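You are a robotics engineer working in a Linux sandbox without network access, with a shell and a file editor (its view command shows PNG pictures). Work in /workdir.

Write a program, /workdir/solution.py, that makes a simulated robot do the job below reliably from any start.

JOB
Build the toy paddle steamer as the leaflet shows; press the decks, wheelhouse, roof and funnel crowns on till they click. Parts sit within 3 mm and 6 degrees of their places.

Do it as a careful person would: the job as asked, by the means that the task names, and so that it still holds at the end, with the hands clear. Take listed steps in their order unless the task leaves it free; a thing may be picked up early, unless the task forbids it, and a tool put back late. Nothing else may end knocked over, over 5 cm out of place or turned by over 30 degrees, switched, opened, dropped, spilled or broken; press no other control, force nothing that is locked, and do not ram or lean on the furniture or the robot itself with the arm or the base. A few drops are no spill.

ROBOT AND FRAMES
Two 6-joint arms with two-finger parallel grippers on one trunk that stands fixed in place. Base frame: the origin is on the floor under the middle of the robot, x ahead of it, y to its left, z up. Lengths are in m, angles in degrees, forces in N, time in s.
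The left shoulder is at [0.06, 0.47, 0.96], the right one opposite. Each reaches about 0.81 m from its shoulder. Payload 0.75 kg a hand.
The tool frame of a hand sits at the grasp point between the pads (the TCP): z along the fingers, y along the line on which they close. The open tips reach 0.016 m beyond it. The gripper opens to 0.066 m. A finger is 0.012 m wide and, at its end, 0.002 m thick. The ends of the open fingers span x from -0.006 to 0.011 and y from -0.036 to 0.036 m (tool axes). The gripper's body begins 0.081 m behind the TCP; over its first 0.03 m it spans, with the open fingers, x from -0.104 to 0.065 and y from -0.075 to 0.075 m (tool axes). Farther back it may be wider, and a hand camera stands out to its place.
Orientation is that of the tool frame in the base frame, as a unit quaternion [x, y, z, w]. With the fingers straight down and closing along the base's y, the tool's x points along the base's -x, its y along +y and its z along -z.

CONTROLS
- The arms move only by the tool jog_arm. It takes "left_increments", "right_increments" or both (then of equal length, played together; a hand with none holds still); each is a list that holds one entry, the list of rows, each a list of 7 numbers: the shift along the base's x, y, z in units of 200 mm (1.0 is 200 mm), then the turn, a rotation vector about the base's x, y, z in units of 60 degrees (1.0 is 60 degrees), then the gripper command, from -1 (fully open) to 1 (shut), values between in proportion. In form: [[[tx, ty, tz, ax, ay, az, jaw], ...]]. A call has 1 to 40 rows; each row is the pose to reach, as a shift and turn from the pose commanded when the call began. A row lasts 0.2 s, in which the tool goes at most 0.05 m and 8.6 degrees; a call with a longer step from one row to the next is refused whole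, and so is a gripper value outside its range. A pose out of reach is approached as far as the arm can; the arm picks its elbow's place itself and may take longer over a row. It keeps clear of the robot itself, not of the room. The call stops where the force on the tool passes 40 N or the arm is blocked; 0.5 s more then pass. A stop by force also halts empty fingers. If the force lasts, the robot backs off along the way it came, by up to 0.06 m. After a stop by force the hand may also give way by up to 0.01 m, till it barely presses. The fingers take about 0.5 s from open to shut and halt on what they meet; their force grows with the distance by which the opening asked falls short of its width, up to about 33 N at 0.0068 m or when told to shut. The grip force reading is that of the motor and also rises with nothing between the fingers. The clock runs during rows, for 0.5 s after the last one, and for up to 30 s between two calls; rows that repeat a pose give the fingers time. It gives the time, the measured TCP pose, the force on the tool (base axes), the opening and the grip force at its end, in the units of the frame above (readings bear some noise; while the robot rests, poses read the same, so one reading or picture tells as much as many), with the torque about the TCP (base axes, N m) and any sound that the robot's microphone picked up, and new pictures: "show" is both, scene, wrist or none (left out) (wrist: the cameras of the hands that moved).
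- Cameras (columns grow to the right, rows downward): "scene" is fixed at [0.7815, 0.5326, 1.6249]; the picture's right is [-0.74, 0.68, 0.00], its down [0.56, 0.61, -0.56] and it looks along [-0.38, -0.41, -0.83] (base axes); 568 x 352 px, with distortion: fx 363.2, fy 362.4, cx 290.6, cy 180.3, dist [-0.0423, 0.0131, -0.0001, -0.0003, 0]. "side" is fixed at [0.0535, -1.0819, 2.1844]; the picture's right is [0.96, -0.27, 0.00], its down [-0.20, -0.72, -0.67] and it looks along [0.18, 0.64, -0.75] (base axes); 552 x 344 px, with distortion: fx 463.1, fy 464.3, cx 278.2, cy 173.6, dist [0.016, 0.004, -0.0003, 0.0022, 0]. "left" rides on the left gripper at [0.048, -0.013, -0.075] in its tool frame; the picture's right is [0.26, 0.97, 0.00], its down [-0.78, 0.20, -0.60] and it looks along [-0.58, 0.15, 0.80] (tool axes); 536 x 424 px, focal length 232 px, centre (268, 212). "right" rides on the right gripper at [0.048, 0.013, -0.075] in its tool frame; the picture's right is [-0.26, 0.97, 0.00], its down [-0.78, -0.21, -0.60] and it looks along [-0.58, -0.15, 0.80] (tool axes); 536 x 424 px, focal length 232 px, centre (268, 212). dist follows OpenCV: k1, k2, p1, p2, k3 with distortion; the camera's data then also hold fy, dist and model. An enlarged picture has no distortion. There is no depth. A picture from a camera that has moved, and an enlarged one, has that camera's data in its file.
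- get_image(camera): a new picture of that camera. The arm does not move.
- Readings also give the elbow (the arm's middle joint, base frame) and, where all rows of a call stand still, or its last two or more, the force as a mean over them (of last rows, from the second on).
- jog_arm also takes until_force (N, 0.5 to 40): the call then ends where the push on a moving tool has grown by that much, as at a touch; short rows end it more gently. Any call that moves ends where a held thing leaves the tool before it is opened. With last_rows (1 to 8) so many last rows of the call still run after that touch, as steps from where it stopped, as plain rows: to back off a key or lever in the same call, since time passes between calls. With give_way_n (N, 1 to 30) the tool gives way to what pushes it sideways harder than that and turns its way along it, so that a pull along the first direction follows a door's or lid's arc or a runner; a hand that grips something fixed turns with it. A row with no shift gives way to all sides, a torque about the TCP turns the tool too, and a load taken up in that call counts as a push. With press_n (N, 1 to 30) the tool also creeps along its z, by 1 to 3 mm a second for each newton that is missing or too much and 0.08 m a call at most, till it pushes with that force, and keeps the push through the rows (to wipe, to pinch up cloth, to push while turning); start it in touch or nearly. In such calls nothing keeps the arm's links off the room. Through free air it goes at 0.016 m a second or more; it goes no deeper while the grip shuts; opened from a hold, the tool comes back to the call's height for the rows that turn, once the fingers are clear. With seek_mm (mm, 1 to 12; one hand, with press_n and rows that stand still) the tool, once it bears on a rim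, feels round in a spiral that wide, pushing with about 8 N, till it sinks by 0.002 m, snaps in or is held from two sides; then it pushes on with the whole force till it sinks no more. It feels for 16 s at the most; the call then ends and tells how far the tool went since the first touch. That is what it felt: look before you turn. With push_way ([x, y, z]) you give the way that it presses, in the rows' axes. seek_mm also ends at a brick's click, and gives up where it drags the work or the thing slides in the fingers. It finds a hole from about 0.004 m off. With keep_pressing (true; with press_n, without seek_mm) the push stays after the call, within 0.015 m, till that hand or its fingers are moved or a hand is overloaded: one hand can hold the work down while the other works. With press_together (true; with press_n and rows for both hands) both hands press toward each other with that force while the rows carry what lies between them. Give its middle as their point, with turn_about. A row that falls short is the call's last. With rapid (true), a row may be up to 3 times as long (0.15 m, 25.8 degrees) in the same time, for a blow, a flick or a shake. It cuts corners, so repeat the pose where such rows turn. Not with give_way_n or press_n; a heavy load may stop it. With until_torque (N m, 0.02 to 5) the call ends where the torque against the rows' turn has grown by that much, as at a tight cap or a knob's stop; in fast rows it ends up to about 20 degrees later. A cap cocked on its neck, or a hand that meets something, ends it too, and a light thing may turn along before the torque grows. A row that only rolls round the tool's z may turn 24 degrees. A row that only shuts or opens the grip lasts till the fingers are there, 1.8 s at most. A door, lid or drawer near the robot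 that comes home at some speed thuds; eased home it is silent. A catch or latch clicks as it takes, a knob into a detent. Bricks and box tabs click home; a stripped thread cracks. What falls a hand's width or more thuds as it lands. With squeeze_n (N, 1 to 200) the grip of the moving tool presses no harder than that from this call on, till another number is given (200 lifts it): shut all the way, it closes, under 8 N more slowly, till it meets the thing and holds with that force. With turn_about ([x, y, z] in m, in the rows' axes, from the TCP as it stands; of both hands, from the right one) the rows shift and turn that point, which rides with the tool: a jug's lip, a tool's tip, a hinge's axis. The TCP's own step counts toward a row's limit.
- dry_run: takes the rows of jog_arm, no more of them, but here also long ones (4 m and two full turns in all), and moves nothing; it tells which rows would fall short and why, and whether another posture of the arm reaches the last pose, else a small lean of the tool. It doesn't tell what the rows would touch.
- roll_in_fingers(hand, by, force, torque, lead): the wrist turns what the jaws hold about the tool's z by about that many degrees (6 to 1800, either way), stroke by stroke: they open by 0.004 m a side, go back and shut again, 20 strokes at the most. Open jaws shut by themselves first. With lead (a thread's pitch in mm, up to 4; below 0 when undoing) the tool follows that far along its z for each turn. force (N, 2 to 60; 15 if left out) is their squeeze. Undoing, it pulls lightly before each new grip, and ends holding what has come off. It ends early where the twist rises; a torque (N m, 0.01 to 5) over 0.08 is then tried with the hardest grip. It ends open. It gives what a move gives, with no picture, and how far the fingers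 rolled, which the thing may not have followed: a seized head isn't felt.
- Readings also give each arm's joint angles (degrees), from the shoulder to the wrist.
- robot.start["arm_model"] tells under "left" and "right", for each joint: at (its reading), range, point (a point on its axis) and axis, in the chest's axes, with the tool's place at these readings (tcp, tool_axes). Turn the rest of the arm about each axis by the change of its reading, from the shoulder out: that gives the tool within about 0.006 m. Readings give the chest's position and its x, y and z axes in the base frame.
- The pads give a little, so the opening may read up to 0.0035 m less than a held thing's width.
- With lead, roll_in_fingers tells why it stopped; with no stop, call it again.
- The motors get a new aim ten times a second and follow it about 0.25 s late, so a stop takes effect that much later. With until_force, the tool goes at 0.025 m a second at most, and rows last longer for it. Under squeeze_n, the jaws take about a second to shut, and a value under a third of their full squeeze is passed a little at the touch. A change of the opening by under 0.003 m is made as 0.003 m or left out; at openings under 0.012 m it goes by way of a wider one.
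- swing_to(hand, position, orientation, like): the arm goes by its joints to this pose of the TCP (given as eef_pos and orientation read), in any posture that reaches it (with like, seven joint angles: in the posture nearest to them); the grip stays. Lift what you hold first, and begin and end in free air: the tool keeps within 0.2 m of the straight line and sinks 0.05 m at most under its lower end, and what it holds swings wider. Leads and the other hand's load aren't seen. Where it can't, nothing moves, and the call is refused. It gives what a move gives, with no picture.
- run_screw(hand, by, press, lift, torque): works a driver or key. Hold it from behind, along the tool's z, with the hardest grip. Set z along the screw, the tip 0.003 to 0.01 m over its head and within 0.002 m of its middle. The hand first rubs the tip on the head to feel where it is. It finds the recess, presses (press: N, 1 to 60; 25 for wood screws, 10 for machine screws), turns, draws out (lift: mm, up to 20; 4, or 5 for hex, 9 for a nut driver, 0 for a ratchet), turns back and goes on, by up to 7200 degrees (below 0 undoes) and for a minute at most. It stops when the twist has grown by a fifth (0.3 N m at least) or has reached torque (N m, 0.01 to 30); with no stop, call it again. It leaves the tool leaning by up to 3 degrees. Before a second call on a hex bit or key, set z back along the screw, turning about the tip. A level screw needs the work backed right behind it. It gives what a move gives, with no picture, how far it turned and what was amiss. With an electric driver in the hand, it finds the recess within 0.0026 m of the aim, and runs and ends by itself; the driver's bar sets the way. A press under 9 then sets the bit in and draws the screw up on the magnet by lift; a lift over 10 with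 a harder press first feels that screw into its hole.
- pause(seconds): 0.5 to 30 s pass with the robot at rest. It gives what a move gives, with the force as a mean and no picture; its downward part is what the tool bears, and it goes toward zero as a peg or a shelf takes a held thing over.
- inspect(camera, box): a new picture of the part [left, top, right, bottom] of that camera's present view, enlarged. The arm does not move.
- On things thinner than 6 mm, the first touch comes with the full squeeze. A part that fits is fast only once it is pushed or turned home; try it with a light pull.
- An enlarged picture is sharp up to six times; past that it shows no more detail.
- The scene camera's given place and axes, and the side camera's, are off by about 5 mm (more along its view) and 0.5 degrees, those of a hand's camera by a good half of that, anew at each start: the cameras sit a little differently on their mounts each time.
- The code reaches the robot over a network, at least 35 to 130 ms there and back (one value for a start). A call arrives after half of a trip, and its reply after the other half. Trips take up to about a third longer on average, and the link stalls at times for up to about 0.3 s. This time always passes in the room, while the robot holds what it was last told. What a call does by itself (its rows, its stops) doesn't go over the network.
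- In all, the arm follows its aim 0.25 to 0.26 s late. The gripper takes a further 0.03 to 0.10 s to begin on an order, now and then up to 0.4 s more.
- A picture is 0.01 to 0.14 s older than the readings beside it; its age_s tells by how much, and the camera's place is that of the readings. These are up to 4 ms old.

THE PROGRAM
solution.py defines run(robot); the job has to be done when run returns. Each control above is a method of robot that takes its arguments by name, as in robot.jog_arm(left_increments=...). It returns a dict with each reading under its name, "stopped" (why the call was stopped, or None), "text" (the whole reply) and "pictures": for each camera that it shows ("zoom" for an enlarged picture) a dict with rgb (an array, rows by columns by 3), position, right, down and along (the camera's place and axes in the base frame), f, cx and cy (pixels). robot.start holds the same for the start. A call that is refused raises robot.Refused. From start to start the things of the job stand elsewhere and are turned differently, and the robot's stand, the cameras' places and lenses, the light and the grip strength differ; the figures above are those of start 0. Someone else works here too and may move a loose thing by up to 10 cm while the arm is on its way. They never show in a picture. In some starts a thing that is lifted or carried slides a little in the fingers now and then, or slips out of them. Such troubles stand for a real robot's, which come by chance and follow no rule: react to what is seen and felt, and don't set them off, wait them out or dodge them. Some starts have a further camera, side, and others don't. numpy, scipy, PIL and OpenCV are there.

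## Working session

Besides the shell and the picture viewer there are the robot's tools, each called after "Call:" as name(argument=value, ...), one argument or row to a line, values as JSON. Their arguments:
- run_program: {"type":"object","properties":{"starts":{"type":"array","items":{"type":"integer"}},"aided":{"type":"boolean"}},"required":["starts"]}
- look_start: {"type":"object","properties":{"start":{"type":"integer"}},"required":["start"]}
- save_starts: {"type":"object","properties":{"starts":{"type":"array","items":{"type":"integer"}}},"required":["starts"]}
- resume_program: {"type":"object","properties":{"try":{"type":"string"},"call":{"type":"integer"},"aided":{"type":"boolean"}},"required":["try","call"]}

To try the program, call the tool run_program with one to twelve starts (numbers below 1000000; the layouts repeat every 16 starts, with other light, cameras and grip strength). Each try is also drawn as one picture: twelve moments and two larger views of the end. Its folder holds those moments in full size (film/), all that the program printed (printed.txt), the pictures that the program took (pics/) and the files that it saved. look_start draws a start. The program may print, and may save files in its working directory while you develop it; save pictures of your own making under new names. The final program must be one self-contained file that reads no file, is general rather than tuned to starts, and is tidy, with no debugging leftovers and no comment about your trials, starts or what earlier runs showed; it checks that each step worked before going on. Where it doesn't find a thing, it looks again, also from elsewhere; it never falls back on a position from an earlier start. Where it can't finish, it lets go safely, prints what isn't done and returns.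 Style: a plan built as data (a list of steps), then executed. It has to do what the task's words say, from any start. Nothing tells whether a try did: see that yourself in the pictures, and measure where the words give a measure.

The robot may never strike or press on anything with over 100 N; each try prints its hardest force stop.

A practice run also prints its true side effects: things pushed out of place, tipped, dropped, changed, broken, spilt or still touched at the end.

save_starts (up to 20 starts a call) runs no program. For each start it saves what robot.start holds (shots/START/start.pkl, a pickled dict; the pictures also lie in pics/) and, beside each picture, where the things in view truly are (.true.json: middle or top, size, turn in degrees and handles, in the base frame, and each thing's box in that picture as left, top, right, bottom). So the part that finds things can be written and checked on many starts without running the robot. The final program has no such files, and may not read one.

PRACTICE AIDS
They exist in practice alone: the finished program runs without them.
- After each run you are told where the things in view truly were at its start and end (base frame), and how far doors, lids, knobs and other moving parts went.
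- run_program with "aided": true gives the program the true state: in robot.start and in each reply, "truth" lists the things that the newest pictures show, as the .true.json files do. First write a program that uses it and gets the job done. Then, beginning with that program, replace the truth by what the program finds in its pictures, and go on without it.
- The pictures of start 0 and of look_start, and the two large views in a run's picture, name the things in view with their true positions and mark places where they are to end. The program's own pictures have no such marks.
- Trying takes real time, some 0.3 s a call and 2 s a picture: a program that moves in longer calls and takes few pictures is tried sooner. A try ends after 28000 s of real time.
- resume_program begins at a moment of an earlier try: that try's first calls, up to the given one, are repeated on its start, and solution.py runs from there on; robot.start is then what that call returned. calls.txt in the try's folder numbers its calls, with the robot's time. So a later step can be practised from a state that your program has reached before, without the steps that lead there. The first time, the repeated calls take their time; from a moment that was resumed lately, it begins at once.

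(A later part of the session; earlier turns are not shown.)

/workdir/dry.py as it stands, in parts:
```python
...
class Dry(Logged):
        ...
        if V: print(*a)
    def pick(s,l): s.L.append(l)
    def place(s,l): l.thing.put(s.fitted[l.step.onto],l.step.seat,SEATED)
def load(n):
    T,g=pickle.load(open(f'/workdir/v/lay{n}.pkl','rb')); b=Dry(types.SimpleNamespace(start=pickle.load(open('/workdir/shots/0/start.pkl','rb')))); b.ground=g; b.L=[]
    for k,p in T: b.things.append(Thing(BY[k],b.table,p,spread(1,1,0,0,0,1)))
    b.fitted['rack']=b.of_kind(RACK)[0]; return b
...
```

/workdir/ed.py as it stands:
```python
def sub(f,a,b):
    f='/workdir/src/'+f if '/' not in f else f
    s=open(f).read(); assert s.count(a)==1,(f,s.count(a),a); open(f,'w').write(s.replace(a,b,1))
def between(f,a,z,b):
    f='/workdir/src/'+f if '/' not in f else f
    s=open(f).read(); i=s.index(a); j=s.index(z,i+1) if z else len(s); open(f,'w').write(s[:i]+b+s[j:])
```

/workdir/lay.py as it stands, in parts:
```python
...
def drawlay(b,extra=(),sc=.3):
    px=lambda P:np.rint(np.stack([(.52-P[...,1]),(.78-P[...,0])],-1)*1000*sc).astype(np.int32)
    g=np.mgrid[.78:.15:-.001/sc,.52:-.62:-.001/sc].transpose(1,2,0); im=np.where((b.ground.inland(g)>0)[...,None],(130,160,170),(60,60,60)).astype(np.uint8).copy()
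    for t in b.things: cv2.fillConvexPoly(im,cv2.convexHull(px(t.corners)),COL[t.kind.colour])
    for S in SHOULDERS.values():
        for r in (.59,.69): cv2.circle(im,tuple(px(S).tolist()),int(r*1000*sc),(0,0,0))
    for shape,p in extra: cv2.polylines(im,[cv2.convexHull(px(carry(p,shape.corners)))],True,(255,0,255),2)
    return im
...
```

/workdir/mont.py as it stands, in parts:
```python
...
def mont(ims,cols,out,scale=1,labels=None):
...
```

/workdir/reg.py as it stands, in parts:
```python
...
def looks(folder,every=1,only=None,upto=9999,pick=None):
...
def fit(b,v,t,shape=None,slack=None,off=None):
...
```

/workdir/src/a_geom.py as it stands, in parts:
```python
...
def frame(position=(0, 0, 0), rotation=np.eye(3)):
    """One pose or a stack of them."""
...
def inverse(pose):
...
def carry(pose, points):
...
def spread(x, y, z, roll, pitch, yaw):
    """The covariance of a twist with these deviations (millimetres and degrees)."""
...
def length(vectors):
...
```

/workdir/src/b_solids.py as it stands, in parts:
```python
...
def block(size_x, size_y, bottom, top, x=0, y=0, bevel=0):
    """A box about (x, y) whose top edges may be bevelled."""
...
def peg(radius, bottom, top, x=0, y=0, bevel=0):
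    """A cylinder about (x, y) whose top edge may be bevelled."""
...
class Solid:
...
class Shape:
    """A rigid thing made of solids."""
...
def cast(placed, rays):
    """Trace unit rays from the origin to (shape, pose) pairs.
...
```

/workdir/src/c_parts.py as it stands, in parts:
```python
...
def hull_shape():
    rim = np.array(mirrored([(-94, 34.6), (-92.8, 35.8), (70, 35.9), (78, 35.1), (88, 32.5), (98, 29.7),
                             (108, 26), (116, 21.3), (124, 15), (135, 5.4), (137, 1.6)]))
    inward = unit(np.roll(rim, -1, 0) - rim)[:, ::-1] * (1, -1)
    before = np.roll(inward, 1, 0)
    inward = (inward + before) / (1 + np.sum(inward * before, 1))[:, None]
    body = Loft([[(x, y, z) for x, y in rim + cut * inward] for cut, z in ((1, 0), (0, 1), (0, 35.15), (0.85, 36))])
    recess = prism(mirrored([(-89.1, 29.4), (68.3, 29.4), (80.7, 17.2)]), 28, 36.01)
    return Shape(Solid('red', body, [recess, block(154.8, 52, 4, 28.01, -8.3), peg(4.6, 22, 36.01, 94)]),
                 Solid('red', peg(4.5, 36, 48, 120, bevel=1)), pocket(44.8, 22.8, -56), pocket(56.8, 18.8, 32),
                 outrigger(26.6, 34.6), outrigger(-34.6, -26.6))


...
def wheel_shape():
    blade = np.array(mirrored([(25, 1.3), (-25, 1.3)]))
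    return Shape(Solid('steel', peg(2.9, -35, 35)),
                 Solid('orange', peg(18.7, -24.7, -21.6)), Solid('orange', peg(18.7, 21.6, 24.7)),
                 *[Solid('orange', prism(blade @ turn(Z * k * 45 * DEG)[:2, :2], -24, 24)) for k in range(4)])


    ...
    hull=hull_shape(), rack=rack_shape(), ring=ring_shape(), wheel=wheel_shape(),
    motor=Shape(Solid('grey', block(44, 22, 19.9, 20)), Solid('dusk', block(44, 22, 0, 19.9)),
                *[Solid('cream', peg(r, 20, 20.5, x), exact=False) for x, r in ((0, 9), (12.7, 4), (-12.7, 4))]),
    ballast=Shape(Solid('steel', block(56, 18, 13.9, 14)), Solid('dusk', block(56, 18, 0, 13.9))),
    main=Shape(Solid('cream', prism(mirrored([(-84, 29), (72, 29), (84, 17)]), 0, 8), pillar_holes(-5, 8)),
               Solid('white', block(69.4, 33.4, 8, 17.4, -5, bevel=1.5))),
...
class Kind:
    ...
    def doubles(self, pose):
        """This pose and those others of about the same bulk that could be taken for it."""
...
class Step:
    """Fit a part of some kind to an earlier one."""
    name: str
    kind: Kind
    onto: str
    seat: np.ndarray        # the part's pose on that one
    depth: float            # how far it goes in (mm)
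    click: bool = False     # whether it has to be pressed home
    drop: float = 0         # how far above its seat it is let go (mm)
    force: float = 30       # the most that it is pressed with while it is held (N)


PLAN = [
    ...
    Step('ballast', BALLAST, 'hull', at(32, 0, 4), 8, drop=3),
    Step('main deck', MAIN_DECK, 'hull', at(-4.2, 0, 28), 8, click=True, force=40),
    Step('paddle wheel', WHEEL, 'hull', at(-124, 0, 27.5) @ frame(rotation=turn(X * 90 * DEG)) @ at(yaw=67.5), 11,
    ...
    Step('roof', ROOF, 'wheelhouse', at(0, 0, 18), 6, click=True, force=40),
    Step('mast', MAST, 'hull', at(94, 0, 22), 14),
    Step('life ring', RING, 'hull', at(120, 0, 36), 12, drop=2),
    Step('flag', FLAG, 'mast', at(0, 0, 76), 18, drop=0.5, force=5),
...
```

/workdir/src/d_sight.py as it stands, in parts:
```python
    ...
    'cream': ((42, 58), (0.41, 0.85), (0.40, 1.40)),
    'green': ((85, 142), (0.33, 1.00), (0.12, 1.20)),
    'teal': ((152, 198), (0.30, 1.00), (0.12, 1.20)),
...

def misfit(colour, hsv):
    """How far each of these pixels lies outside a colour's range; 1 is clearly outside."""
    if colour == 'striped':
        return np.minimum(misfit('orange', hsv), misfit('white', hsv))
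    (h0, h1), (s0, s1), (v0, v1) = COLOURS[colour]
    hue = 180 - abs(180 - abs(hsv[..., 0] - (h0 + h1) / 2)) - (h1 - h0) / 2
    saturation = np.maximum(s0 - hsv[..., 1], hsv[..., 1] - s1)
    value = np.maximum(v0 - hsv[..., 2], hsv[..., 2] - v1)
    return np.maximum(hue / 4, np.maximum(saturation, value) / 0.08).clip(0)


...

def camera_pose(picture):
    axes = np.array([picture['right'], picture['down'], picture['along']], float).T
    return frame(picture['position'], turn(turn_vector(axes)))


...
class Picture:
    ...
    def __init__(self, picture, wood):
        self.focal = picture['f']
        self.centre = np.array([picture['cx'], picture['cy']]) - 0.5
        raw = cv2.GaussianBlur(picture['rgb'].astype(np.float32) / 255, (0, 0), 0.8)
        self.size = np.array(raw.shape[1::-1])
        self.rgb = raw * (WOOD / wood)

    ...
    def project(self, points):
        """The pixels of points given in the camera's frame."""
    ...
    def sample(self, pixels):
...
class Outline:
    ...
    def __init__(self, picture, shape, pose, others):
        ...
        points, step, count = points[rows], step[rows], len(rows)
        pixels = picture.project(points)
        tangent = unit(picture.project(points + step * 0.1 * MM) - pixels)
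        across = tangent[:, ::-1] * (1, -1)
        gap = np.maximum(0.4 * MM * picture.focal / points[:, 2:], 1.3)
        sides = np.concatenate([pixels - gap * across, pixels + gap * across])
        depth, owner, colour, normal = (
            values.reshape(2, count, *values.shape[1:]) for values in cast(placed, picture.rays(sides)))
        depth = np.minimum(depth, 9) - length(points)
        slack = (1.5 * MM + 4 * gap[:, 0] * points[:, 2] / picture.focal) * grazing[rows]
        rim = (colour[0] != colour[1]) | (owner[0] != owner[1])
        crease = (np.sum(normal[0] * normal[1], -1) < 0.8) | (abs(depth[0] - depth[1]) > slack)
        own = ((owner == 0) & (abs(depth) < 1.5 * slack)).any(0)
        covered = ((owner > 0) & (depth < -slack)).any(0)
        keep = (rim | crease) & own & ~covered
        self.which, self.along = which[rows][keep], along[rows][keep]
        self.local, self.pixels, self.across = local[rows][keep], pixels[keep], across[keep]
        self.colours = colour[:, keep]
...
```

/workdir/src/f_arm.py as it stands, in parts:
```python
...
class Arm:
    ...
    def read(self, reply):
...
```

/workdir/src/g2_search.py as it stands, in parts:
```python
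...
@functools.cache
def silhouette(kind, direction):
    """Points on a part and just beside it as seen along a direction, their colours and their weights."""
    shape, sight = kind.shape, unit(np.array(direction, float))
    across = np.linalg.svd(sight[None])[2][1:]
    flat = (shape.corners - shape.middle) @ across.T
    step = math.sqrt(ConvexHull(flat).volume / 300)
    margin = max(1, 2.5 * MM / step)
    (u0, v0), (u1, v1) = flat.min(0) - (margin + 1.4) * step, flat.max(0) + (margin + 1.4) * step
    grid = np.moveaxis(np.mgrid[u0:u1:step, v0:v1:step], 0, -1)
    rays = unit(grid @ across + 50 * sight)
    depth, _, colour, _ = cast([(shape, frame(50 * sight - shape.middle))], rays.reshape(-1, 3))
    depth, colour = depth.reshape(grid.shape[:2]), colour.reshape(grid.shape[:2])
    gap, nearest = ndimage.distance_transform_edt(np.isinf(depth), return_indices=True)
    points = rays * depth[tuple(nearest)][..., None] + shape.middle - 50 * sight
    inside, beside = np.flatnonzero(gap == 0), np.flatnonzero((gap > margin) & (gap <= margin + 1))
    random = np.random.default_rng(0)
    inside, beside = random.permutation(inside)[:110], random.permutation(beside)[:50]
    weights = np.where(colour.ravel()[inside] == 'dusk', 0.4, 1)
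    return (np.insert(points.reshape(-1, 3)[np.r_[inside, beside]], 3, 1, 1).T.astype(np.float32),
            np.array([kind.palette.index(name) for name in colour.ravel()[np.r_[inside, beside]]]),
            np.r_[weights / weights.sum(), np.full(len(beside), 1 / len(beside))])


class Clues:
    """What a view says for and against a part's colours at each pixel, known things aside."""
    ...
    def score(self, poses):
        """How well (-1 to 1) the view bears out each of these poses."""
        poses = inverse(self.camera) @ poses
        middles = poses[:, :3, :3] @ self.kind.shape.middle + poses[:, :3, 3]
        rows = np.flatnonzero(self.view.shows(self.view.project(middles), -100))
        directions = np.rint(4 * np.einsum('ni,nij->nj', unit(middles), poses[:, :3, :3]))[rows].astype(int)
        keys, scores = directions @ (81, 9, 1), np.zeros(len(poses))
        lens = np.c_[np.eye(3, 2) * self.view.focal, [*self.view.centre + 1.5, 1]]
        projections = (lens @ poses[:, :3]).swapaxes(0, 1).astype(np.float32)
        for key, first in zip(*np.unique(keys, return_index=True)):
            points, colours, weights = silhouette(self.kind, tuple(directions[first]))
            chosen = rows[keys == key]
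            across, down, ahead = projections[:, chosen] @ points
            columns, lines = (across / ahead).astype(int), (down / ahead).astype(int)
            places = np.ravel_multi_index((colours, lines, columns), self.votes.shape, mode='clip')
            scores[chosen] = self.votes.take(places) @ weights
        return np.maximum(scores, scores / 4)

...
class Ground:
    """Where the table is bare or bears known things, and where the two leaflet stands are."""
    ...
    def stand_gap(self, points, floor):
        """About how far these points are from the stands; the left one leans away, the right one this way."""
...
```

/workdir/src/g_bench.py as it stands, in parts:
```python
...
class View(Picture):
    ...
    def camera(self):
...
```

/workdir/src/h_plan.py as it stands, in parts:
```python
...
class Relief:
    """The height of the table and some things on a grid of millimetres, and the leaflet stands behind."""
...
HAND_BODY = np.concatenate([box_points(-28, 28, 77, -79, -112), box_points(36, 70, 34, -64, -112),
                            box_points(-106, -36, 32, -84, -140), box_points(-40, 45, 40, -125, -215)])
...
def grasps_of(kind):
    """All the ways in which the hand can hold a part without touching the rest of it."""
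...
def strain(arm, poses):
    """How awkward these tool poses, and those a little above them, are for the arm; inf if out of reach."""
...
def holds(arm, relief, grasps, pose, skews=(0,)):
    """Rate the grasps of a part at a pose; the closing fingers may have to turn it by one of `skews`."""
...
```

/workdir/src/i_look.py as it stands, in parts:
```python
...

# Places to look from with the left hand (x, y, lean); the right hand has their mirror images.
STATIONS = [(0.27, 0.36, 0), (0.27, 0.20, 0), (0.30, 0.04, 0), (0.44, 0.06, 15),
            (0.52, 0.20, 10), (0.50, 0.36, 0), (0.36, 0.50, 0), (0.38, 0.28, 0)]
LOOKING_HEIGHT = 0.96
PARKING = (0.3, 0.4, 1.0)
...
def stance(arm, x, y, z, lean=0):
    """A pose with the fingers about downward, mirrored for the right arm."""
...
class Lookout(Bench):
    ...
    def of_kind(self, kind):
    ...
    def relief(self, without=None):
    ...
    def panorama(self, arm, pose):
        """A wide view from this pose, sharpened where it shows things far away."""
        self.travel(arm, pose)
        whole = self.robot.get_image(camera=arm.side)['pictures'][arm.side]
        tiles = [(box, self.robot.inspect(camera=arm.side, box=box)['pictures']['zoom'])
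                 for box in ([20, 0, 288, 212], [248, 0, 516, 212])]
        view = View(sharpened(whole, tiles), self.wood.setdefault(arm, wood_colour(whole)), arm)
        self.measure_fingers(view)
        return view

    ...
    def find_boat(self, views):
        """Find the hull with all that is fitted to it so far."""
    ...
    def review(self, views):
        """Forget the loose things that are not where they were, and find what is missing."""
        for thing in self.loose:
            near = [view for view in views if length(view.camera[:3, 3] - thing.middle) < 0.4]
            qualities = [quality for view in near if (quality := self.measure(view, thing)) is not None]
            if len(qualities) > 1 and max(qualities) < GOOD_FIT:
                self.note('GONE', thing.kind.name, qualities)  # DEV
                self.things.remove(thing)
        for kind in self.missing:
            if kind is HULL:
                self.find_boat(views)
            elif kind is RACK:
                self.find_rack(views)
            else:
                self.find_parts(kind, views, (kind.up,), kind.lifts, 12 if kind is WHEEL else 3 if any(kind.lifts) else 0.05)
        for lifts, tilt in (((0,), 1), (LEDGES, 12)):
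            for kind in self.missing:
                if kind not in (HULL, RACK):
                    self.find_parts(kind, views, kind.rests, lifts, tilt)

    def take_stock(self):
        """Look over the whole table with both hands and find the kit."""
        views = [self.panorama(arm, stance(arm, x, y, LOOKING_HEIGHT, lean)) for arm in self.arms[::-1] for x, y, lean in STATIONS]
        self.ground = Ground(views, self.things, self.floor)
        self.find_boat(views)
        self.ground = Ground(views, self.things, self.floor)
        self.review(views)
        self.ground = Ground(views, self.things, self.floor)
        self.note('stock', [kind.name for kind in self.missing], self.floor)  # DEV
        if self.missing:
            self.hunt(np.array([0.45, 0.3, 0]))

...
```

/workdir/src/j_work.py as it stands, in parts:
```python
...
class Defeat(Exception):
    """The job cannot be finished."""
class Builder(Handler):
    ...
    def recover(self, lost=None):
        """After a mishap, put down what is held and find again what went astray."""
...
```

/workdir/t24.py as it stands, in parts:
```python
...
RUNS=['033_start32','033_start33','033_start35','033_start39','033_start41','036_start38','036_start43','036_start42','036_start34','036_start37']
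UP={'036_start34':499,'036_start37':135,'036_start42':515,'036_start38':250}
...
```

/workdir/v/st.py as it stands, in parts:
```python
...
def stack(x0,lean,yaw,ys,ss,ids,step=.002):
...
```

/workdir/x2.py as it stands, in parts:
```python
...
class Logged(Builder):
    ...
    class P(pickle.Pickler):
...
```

```bash
cd /workdir && cat > e1.py <<'EOF'
from ed import *
sub('c_parts.py',"""(70, 35.9), (78, 35.1), (88, 32.5), (98, 29.7),
                             (108, 26), (116, 21.3), (124, 15), (135, 5.4), (137, 1.6)]""","""(69.4, 35.9), (77.4, 35.1), (87.3, 32.5), (97.2, 29.7),
                             (107.1, 26), (115.1, 21.3), (123, 15), (133.9, 5.4), (135.9, 1.6)]""")
sub('c_parts.py',"(68.3, 29.4), (80.7, 17.2)","(67.8, 29.4), (80.1, 17.2)")
sub('c_parts.py',"peg(4.6, 22, 36.01, 94)","peg(4.6, 22, 36.01, 93)")
sub('c_parts.py',"peg(4.5, 36, 48, 120, bevel=1)","peg(4.5, 36, 48, 119, bevel=1)")
sub('c_parts.py',"at(-4.2, 0, 28), 8, click=True, force=40)","at(-4.6, 0, 28), 8, click=True, force=40, tucked=True)")
sub('c_parts.py',"at(94, 0, 22)","at(93, 0, 22)")
sub('c_parts.py',"at(120, 0, 36)","at(119, 0, 36)")
sub('c_parts.py',"while it is held (N)\n","while it is held (N)\n    tucked: bool = False    # whether its seat has no lead-in, so that a corner has to go first\n")

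between('i_look.py',"# Places to look from","LOOKING_HEIGHT",'''# Places to look from with the left hand (x, y, lean); the right hand has their mirror images.
NEAR_STATIONS = [(0.30, 0.04, 0), (0.27, 0.20, 0), (0.27, 0.36, 0), (0.36, 0.50, 0), (0.38, 0.28, 0)]
FAR_STATIONS = [(0.44, 0.06, 15), (0.52, 0.20, 10), (0.50, 0.36, 0)]
''')
sub('i_look.py',"for x, y, lean in STATIONS]\n            far =","for x, y, lean in NEAR_STATIONS + FAR_STATIONS]\n            far =")
sub('i_look.py','''        """A wide view from this pose, sharpened where it shows things far away."""
''','''        """A wide view from this pose, or from farther off the stands, sharpened where it shows things far away."""
        while self.ground and self.ground.stand_gap(carry(pose, HAND_BODY), self.floor).min() < 45 * MM:
            pose = at(x=-10) @ pose
''')
between('i_look.py',"        views = [self.panorama(arm, stance(arm, x, y, LOOKING","        self.find_boat(views)\n        self.ground",'''        views = []
        for arms, stations in ((self.arms[::-1], NEAR_STATIONS), (self.arms, FAR_STATIONS)):
            views += [self.panorama(arm, stance(arm, x, y, LOOKING_HEIGHT, lean)) for arm in arms for x, y, lean in stations]
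            self.ground = Ground(views, self.things, self.floor)
''')
sub('./dry.py',"    def pick(s,l)","    def recover(s,*a): raise Defeat('x')\n    def pick(s,l)")
EOF
python e1.py; (python dry.py 0 1 2 3 4 5 6 7 > v/d0.txt 2>&1 &  python dry.py 8 9 10 11 12 13 14 15 > v/d1.txt 2>&1; wait); cat v/d0.txt v/d1.txt
```

```text
0 16s 22 legs  padd>:r7/7 crow>:r8/5 ball>:l8/5 hull:l7/10 ball:l15/0 roof:r12/20
1 15s 26 legs  padd>:r7/8 moto>:r7/5 ball>:r10/20 pill>:l11/10 hull:r6/5 ball:r15/0 flag>:l10/20 main>:l41/35 main:r21/30
2 10s 24 legs  padd>:r8/2 ball>:r16/5 hull:r7/15 moto>:l21/5 moto:r15/15 ball:r15/0 flag>:l8/10 main:l15/20
3 10s 25 legs  funn>:r7/5 padd>:r8/7 pill>:l12/5 hull:r6/5 ball:r15/0 main>:l31/35 crow:r13/20 flag>:l29/40
4 13s 23 legs FAIL ['main deck'] roof>:r7/5 padd>:r7/8 pill>:l9/10 ball>:l10/5 hull>:r15/10 hull:r6/5 moto:l16/15 ball:l16/0
5 12s 25 legs  padd>:r7/3 crow>:r9/5 salo>:r9/10 hull:r6/5 ball>:r36/25 ball:r15/0 main:l20/30 flag>:l14/15
6 11s 24 legs  padd>:r8/7 hull:r6/10 moto>:l23/5 moto:r14/15 ball>:r31/5 ball:r15/0 flag>:l7/5 main:l24/30 padd:r13/13 salo:l16/35 crow:l13/30
7 8s 23 legs  padd>:r7/8 funn>:l7/5 moto>:l8/5 hull:l6/0 ball:l16/0 funn:l13/30
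8 19s 23 legs  padd>:r7/8 ball>:r8/5 hull:r6/5 ball:r15/0 main:l13/20 flag>:l16/25
9 11s 24 legs  funn>:r9/5 moto>:l9/5 hull:l8/15 ball:l15/0 padd:l13/13 whee>:r36/45 flag>:l50/50
10 11s 26 legs  roof>:r7/5 moto>:r7/5 padd>:r8/8 pill>:l11/10 hull:r7/10 ball:r16/15 main>:l62/30 main>:l34/5 main:l22/35 salo:l21/30
11 8s 25 legs  padd>:r7/3 pill>:l9/5 roof>:r9/5 hull>:r15/10 hull:r6/5 moto>:l28/15 moto:l14/15 ball:l15/0
12 7s 24 legs  padd>:r7/7 ball>:l8/5 hull>:r17/20 hull:r6/5 moto>:r32/40 ball:l17/0 pill:l13/30
13 13s 25 legs  moto>:r9/5 ball>:l10/0 hull:r17/15 moto>:r31/5 moto:l22/20 ball:l15/0 padd:l19/32 uppe>:r17/15 whee>:r14/5
14 13s 25 legs  roof>:r7/5 padd>:r8/7 salo>:l9/5 hull:r6/5 moto>:r24/35 ball:r15/0 flag>:l7/10 pill:l12/25
15 12s 24 legs  whee>:r7/5 padd>:r7/8 ball>:r9/10 moto>:r9/15 hull:r7/10 ball:r15/0 funn:r12/20
```

```bash
cd /workdir && cat > t29.py <<'EOF'
from dry import *
ims=[]
for n in map(int,sys.argv[1:]):
    b=load(n); im=drawlay(b,sc=.5); px=lambda P:np.rint(np.stack([(.52-P[...,1]),(.78-P[...,0])],-1)*500).astype(np.int32)
    cv2.polylines(im,[px(carry(b.ground.stands,np.array([[0,.43,0],[0,0,0],[.02,0,0],[0,0,0],[0,-.43,0]])))],False,(255,0,255),1); ims.append(im)
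    t=b.of_kind(MAIN_DECK)[0]; G=grasps_of(MAIN_DECK)
    for a in b.arms:
        h=holds(a,b.relief(t),G,t.pose,(0,5,-5,10,-10,16,-16,22,-22)); e=holds(a,Relief([],b.ground,b.floor),G,t.pose,(0,5,-5,10,-10,16,-16,22,-22))
        print(n,a.side,t.pose[:2,3],'d %.3f'%length((t.pose[:3,3]-SHOULDERS[a.side])[:2]),h.costs.min(),e.costs.min(),strain(a,t.pose@G.poses).min())
mont(ims,2,'v/a.png',1,sys.argv[1:])
EOF
python t29.py 4 10 1 3
```

```text
4 left [0.65 0.15] d 0.671 inf inf inf
4 right [0.65 0.15] d 0.851 inf inf inf
10 left [0.64 0.15] d 0.660 14.239905661077158 14.239905661077158 inf
10 right [0.64 0.15] d 0.848 inf inf inf
1 left [0.57 0.15] d 0.605 2.7332360012950834 2.7332360012950834 1.4337986169190349
1 right [0.57 0.15] d 0.803 inf inf inf
3 left [0.62 0.15] d 0.641 8.719132291889004 8.719132291889004 inf
3 right [0.62 0.15] d 0.833 inf inf inf
```

View /workdir/v/a.png

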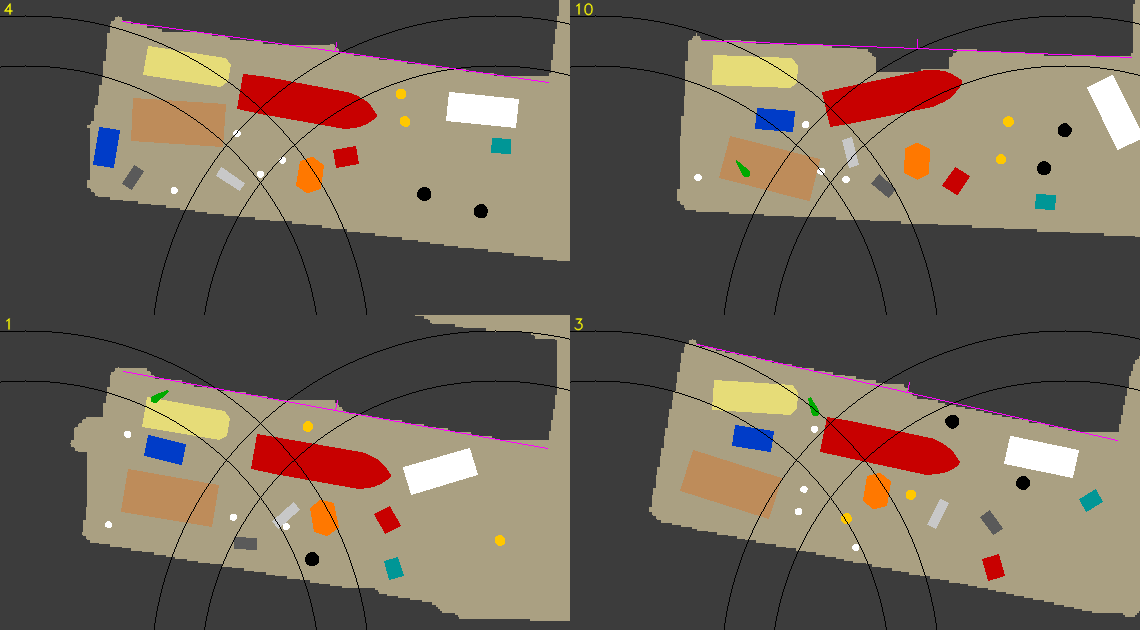

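```bash
cd /workdir && for f in runs/03[1-6]*/log.txt; do awk -v f=$(basename $(dirname $f)) '/LEG/{on=($0!~/skew 0 /); if(on){sub(/real.*/,""); printf "\n%s %s", f,$0}} on&&/grip|inhand|MISHAP|PLACED/{$1="";$2=""; printf " |%s", substr($0,1,60)}' $f; done | cut -c1-330
```

```text
033_start35 [220 243s] LEG main deck -> table left cost 53.1 tilt 30/30 skew 16 pinch [17.  0. 14.] spare [16. 16.] [0.61 0.14] [0.62 0.26]  |  grip 32.199999999999996 33.4 |  inhand [-3.9 -0.3 0.3 1.4 0.1 -1.9] |  PLACED table main deck q 0.85 [ 0.4 -0. 0. ] [-0. -0. 0.1]
033_start41 [316 324s] LEG flag -> table left cost 25.7 tilt 54/40 skew 5 pinch [-17.  -0.  10.] spare [10. 16.] [0.42 0.34] [0.47 0.33]  |  MISHAP the flag is not where it was
033_start41 [331 354s] LEG flag -> table left cost 29.6 tilt 33/45 skew 5 pinch [-21.   0.   8.] spare [16. 16.] [0.42 0.31] [0.47 0.33]  |  MISHAP the flag is not where it was
036_start38 [163 186s] LEG ballast -> ballast right cost 30.0 tilt 25/25 skew 16 pinch [ 0.  0. 11.] spare [10. 10.] [0.34 0.03] [ 0.38 -0.08]  |  grip 17.3 18.0 |  inhand [-2.3 -0. -1.9 -0.4 -0.8 1.4] |  PLACED ballast ballast q 0.99 [ 1.7 -0. 0.4] [ 0.5 0.1 -0.
036_start38 [215 246s] LEG main deck -> main deck left cost 24.7 tilt 35/35 skew 5 pinch [-3.  0. 14.] spare [16. 10.] [0.57 0.28] [ 0.42 -0.09]  |  grip 32.800000000000004 33.4 |  inhand [-0.4 -0.3 -0.6 0.2 0.7 -2.6] |  MISHAP the main deck does not go in |  inhand [ 0.2 0.3 -0.9 -0.7 2.7 -0.1] |  PLACED table main deck q 0.80 
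036_start38 [352 381s] LEG main deck -> main deck left cost 24.6 tilt 35/35 skew 5 pinch [-3.  0. 14.] spare [16. 10.] [0.57 0.29] [ 0.42 -0.09]  |  grip 32.4 33.4 |  inhand [ 0.4 -0.2 -0.6 0.3 0.3 -1.5] |  MISHAP the main deck does not go in |  inhand [-0.7 0.3 -0.4 -0.9 -4.2 0.6] |  PLACED table main deck q 0.83 [ 0.5 -0.8 0. 
036_start38 [483 509s] LEG main deck -> main deck left cost 25.2 tilt 35/35 skew 5 pinch [-3.  0. 14.] spare [16. 10.] [0.57 0.28] [ 0.42 -0.09]  |  grip 32.800000000000004 33.4 |  inhand [ 0.1 -0.3 -0.6 0.1 0.1 -2.7] |  PLACED main deck main deck q 0.76 [0.1 0.1 0.6] [0.3 0. 0.
036_start42 [262 286s] LEG ballast -> table right cost 55.3 tilt 5/0 skew 22 pinch [0. 0. 7.] spare [ 6. 10.] [ 0.5 -0.2] [ 0.43 -0.53]  |  MISHAP the ballast is not where it was |  MISHAP the ballast cannot be reached
036_start42 [337 351s] LEG main deck -> table left cost 55.7 tilt 35/55 skew 22 pinch [-27.   0.  14.] spare [16. 16.] [0.64 0.18] [ 0.52 -0.03]  |  grip 32.599999999999994 33.4 |  inhand [-0.8 -0.6 -0.7 0.9 0.7 3.5] |  PLACED table main deck q 0.57 [-0.1 0.5 0. ] [ 0.1 -0. -0.
```

```bash
cd /workdir && cat > t26.py <<'EOF'
from reg import *
from t24 import RUNS,UP
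def one(f):
    R=[]; L=open(f'runs/{f}/log.txt').read().split('\n'); first={int(L[i+1][1:].split()[0]) for i,l in enumerate(L) if 'LEG' in l and L[i+1]}
    for n,b,v,T in looks(f,1,upto=UP.get(f,9999),pick=first):
        t=T[-1]; q=[]; C=Clues(v,t.kind,[o for o in b.things if o is not t])
        for p in t.kind.doubles(t.pose):
            F=fit(b,v,t,slack=spread(2,2,.5,.1,.1,3),off=inverse(t.pose)@p); q.append((F.quality,C.score((v.camera@F.pose)[None])[0]) if F else (0,0))
        q=np.array(q); q[:,1]+=q[:,0]
        if len(q)>1: R.append((t.kind.name,len(q),q[0]-q[1:].max(0),f[-2:],n))
    return R
import multiprocessing as mp
R=sum(mp.Pool(2).map(one,RUNS),[])
for k in sorted({r[0] for r in R}):
    r=[x for x in R if x[0]==k]; print(k,r[0][1],' '.join('%.2f/%.2f'%tuple(x[2])+(f'({x[3]} {x[4]})' if x[2].min()<.02 else '') for x in sorted(r,key=lambda x:x[2][1])[:7]))
EOF
time python t26.py
```

```text
ballast 2 0.22/0.56 0.64/0.72 0.31/0.87 0.49/0.91 0.56/1.06 0.53/1.14 0.37/1.20
crown 2 0.20/0.12 0.18/0.15 0.19/0.17 0.22/0.18 0.21/0.19 0.21/0.21 0.20/0.21
flag 4 -0.18/-0.24(41 333) 0.23/0.28 0.45/0.70 0.47/0.77 0.64/1.10 0.56/1.11 0.55/1.22
funnel 2 0.43/0.41 0.42/0.44 0.44/0.49 0.41/0.52 0.42/0.54 0.43/0.55 0.44/0.58
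hull 2 0.28/0.29 0.29/0.30 0.26/0.33 0.29/0.37 0.34/0.39 0.38/0.61 0.37/0.61
main deck 4 0.23/0.16 0.26/0.27 0.23/0.29 0.23/0.29 0.27/0.30 0.21/0.30 0.24/0.31
mast 2 0.16/0.15 0.14/0.17 0.15/0.18 0.20/0.20 0.29/0.29 0.25/0.31 0.28/0.32
motor 4 0.00/-0.42(33 90) 0.00/-0.19(38 115) 0.00/-0.14(38 136) -0.12/0.15(42 196) 0.00/0.15(43 193) 0.01/0.18(33 194) 0.00/0.19(34 170)
paddle wheel 3 -0.02/-0.00(39 69) 0.58/0.78 0.58/0.78 0.69/0.81 0.66/0.83 0.64/0.92 0.68/0.94
roof 4 0.49/0.62 0.49/0.66 0.46/0.68 0.47/0.71 0.52/0.76 0.45/0.76 0.49/0.79
upper deck 4 0.14/0.05 0.11/0.12 0.12/0.13 0.16/0.14 0.18/0.18 0.17/0.20 0.15/0.22
wheelhouse 4 0.25/0.23 0.19/0.25 0.39/0.30 0.22/0.31 0.23/0.37 0.29/0.44
real	0m10.656s
user	0m17.782s
sys	0m1.351s
```

```bash
cd /workdir && cat > t30.py <<'EOF'
from reg import *
from mont import mont
ims=[]
for f,ns in (('033_start33',(90,194)),('036_start38',(115,136)),('036_start42',(196,)),('036_start43',(193,))):
    for n,b,v,T in looks(f,1,upto=max(ns),pick=ns):
        t=T[-1]; F=fit(b,v,t,slack=spread(2,2,.5,.1,.1,3))
        g=np.mgrid[-16:16:.16,-27:27:.16]; P=np.stack([g[1],g[0],g[0]*0+20],-1)*MM
        top=v.sample(v.project(carry(F.pose,P)))
        ims.append((np.vstack([cv2.resize(v.rgb,(top.shape[1],267)),top])[...,::-1].clip(0,1)*255).astype(np.uint8))
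mont(ims,3,'v/a.png',.8)
EOF
python t30.py
```

```text
(no output)
```

View /workdir/v/a.png

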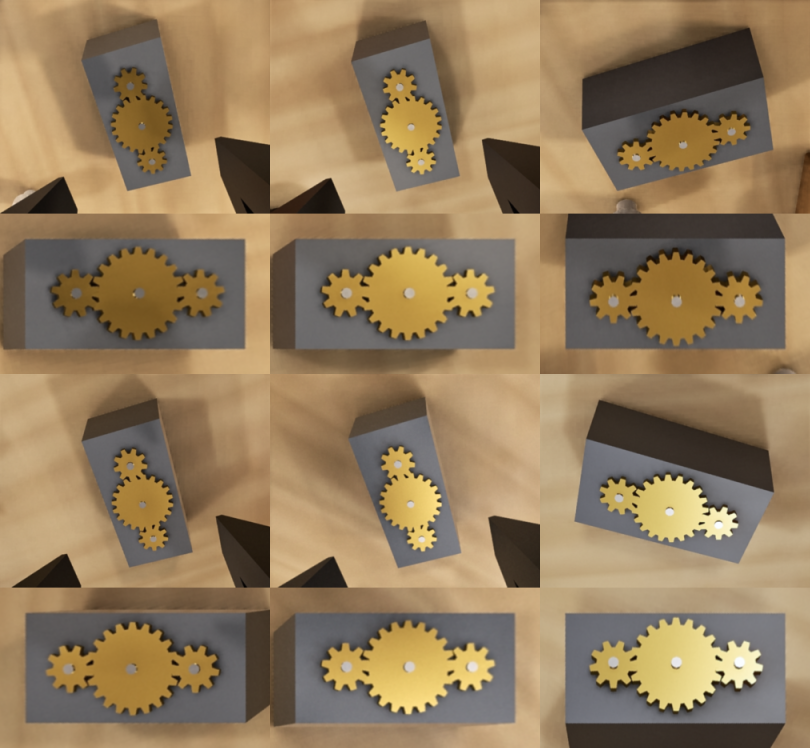

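```bash
cd /workdir && python t24.py > v/q_before.txt; cat > e1.py <<'EOF'
from ed import *
between('c_parts.py',"    motor=Shape(","    main=Shape(","""    motor=Shape(Solid('grey', block(44, 22, 0, 20)),
                *[Solid('brass', peg(r, 20, 20.5, x), exact=False) for x, r in ((0, 9), (12.7, 4), (-12.7, 4))]),
    ballast=Shape(Solid('steel', block(56, 18, 0, 14))),
""")
sub('d_sight.py',"    'green': (","    'brass': ((33, 58), (0.38, 0.90), (0.32, 1.40)),\n    'green': (")
sub('d_sight.py',"def camera_pose(",'''def shaded(colours, normals, up):
    """These colours of surfaces as they appear: metal is bright only where it faces up."""
    return np.where(np.isin(colours, METALS) & (normals @ up < 0.5), 'dusk', colours)


def camera_pose(''')
sub('d_sight.py',"\n\n\ndef misfit(","\nMETALS = ('steel', 'grey')\n\n\ndef misfit(")
sub('d_sight.py',"        self.focal = picture['f']\n","        self.focal, self.up = picture['f'], camera_pose(picture)[2, :3]\n")
sub('d_sight.py',"        depth = np.minimum(depth, 9) - length(points)\n","        depth, colour = np.minimum(depth, 9) - length(points), shaded(colour, normal, picture.up)\n")
sub('g2_search.py',"def silhouette(kind, direction):","def silhouette(kind, direction, up):")
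sub('g2_search.py',"    depth, _, colour, _ = cast([(shape, frame(50","    depth, _, colour, normal = cast([(shape, frame(50")
sub('g2_search.py',"colour.reshape(grid.shape[:2])","shaded(colour, normal, up).reshape(grid.shape[:2])")
sub('g2_search.py',"""        keys, scores = directions @ (81, 9, 1), np.zeros(len(poses))
""","""        keys, scores = np.c_[directions, ups[rows]] @ 9 ** np.arange(6), np.zeros(len(poses))
""")
sub('g2_search.py',"        poses = inverse(self.camera) @ poses\n","        ups = np.rint(poses[:, 2, :3] * (self.kind.colour in METALS)).astype(int)\n        poses = inverse(self.camera) @ poses\n")
sub('g2_search.py',"tuple(directions[first]))","tuple(directions[first]), tuple(ups[rows[first]]))")
sub('c_parts.py',"Solid('steel', peg(2.9, -35, 35))","Solid('white', peg(2.9, -35, 35))")
EOF
python e1.py; python t24.py > v/q_after.txt; paste -d'\n' v/q_before.txt v/q_after.txt | grep -E "motor|ballast|wheel |hull" | cut -c1-200; python t26.py | grep -E "motor|ballast|paddle"
```

```text
multiprocessing.pool.RemoteTraceback: 
"""
Traceback (most recent call last):
  File "/workdir/t26.py", line 8, in one
    F=fit(b,v,t,slack=spread(2,2,.5,.1,.1,3),off=inverse(t.pose)@p); q.append((F.quality,C.score((v.camera@F.pose)[None])[0]) if F else (0,0))
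                                                                                         ~~~~~~~^^^^^^^^^^^^^^^^^^^^^^^^^
  File "/workdir/src/g2_search.py", line 66, in score
    points, colours, weights = silhouette(self.kind, tuple(directions[first]), tuple(ups[rows[first]]))
                               ~~~~~~~~~~^^^^^^^^^^^^^^^^^^^^^^^^^^^^^^^^^^^^^^^^^^^^^^^^^^^^^^^^^^^^^^
  File "/workdir/src/g2_search.py", line 32, in silhouette
    np.array([kind.palette.index(name) for name in colour.ravel()[np.r_[inside, beside]]]),
              ~~~~~~~~~~~~~~~~~~^^^^^^
ValueError: np.str_('dusk') is not in list
"""

The above exception was the direct cause of the following exception:

Traceback (most recent call last):
  File "/workdir/t26.py", line 13, in <module>
    R=sum(mp.Pool(2).map(one,RUNS),[])
          ~~~~~~~~~~~~~~^^^^^^^^^^
ValueError: np.str_('dusk') is not in list
```

```bash
cd /workdir && cat v/q_before.txt v/q_after.txt | cut -c1-250; cat t24.py | cut -c1-220
```

```text
None [0.67 0.74 0.89] [0.17 0.48 0.63] th 0.64 3 5
None [0.66 0.74 0.89] [0.17 0.48 0.63] th 0.64 3 5
from reg import *
import collections
RUNS=['033_start32','033_start33','033_start35','033_start39','033_start41','036_start38','036_start43','036_start42','036_start34','036_start37']
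UP={'036_start34':499,'036_start37':135,'036_start42':515,'036_start38':250}
def one(f):
    R=[]; rng=np.random.default_rng(1)
    for n,b,v,T in looks(f,3,upto=UP.get(f,9999)):
        for t in T:
            if t in b.fitted.values() and t.kind is not HULL: continue
            F=fit(b,v,t)
            if not F or len(F.outline.local)<16: continue
            a=rng.uniform(0,6.3); d=22+t.shape.girth/MM*.3; R3=t.pose[:3,:3]
            off=frame(R3.T@np.array([d*np.cos(a),d*np.sin(a),0])*MM,R3.T@turn(Z*rng.normal()*.4)@R3)
            G=fit(b,v,t,slack=SHOVE,off=off)
            R.append((f,n,t.kind.name,F.quality,len(F.outline.local),G.quality if G and len(G.outline.local)>=40 else np.nan))
    return R
if __name__=='__main__':
    import multiprocessing as mp
    R=sum(mp.Pool(2).map(one,RUNS),[]); pickle.dump(R,open('v/q.pkl','wb'))
    q=np.array([x[3] for x in R if x[4]>=60 and x[:2] not in (('033_start39',69),('036_start42',264))]); g=np.array([x[5] for x in R if x[4]>=60]); g=g[g==g]
    th=min(np.arange(.2,.8,.01),key=lambda t:(q<t).sum()+(g>t).sum())
    print(os.environ.get('P'),np.percentile(q,[1,5,50]).round(2),np.percentile(g,[50,95,99]).round(2),'th %.2f'%th,(q<th).sum(),(g>th).sum())
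    if '-v' in sys.argv:
      for k in sorted({r[2] for r in R}):
        r=sorted([x for x in R if x[2]==k and x[4]>=40],key=lambda x:x[3]); q=np.array([x[3] for x in r]); g=np.array([x[5] for x in r])
        print('%-13s %3d pos'%(k,len(r)),np.percentile(q,[0,5,50]).round(2),'neg',np.nanpercentile(g,[50,95,100]).round(2),[(x[0][4:].replace('start',''),x[1],x[4]) for x in r[:3]])
```

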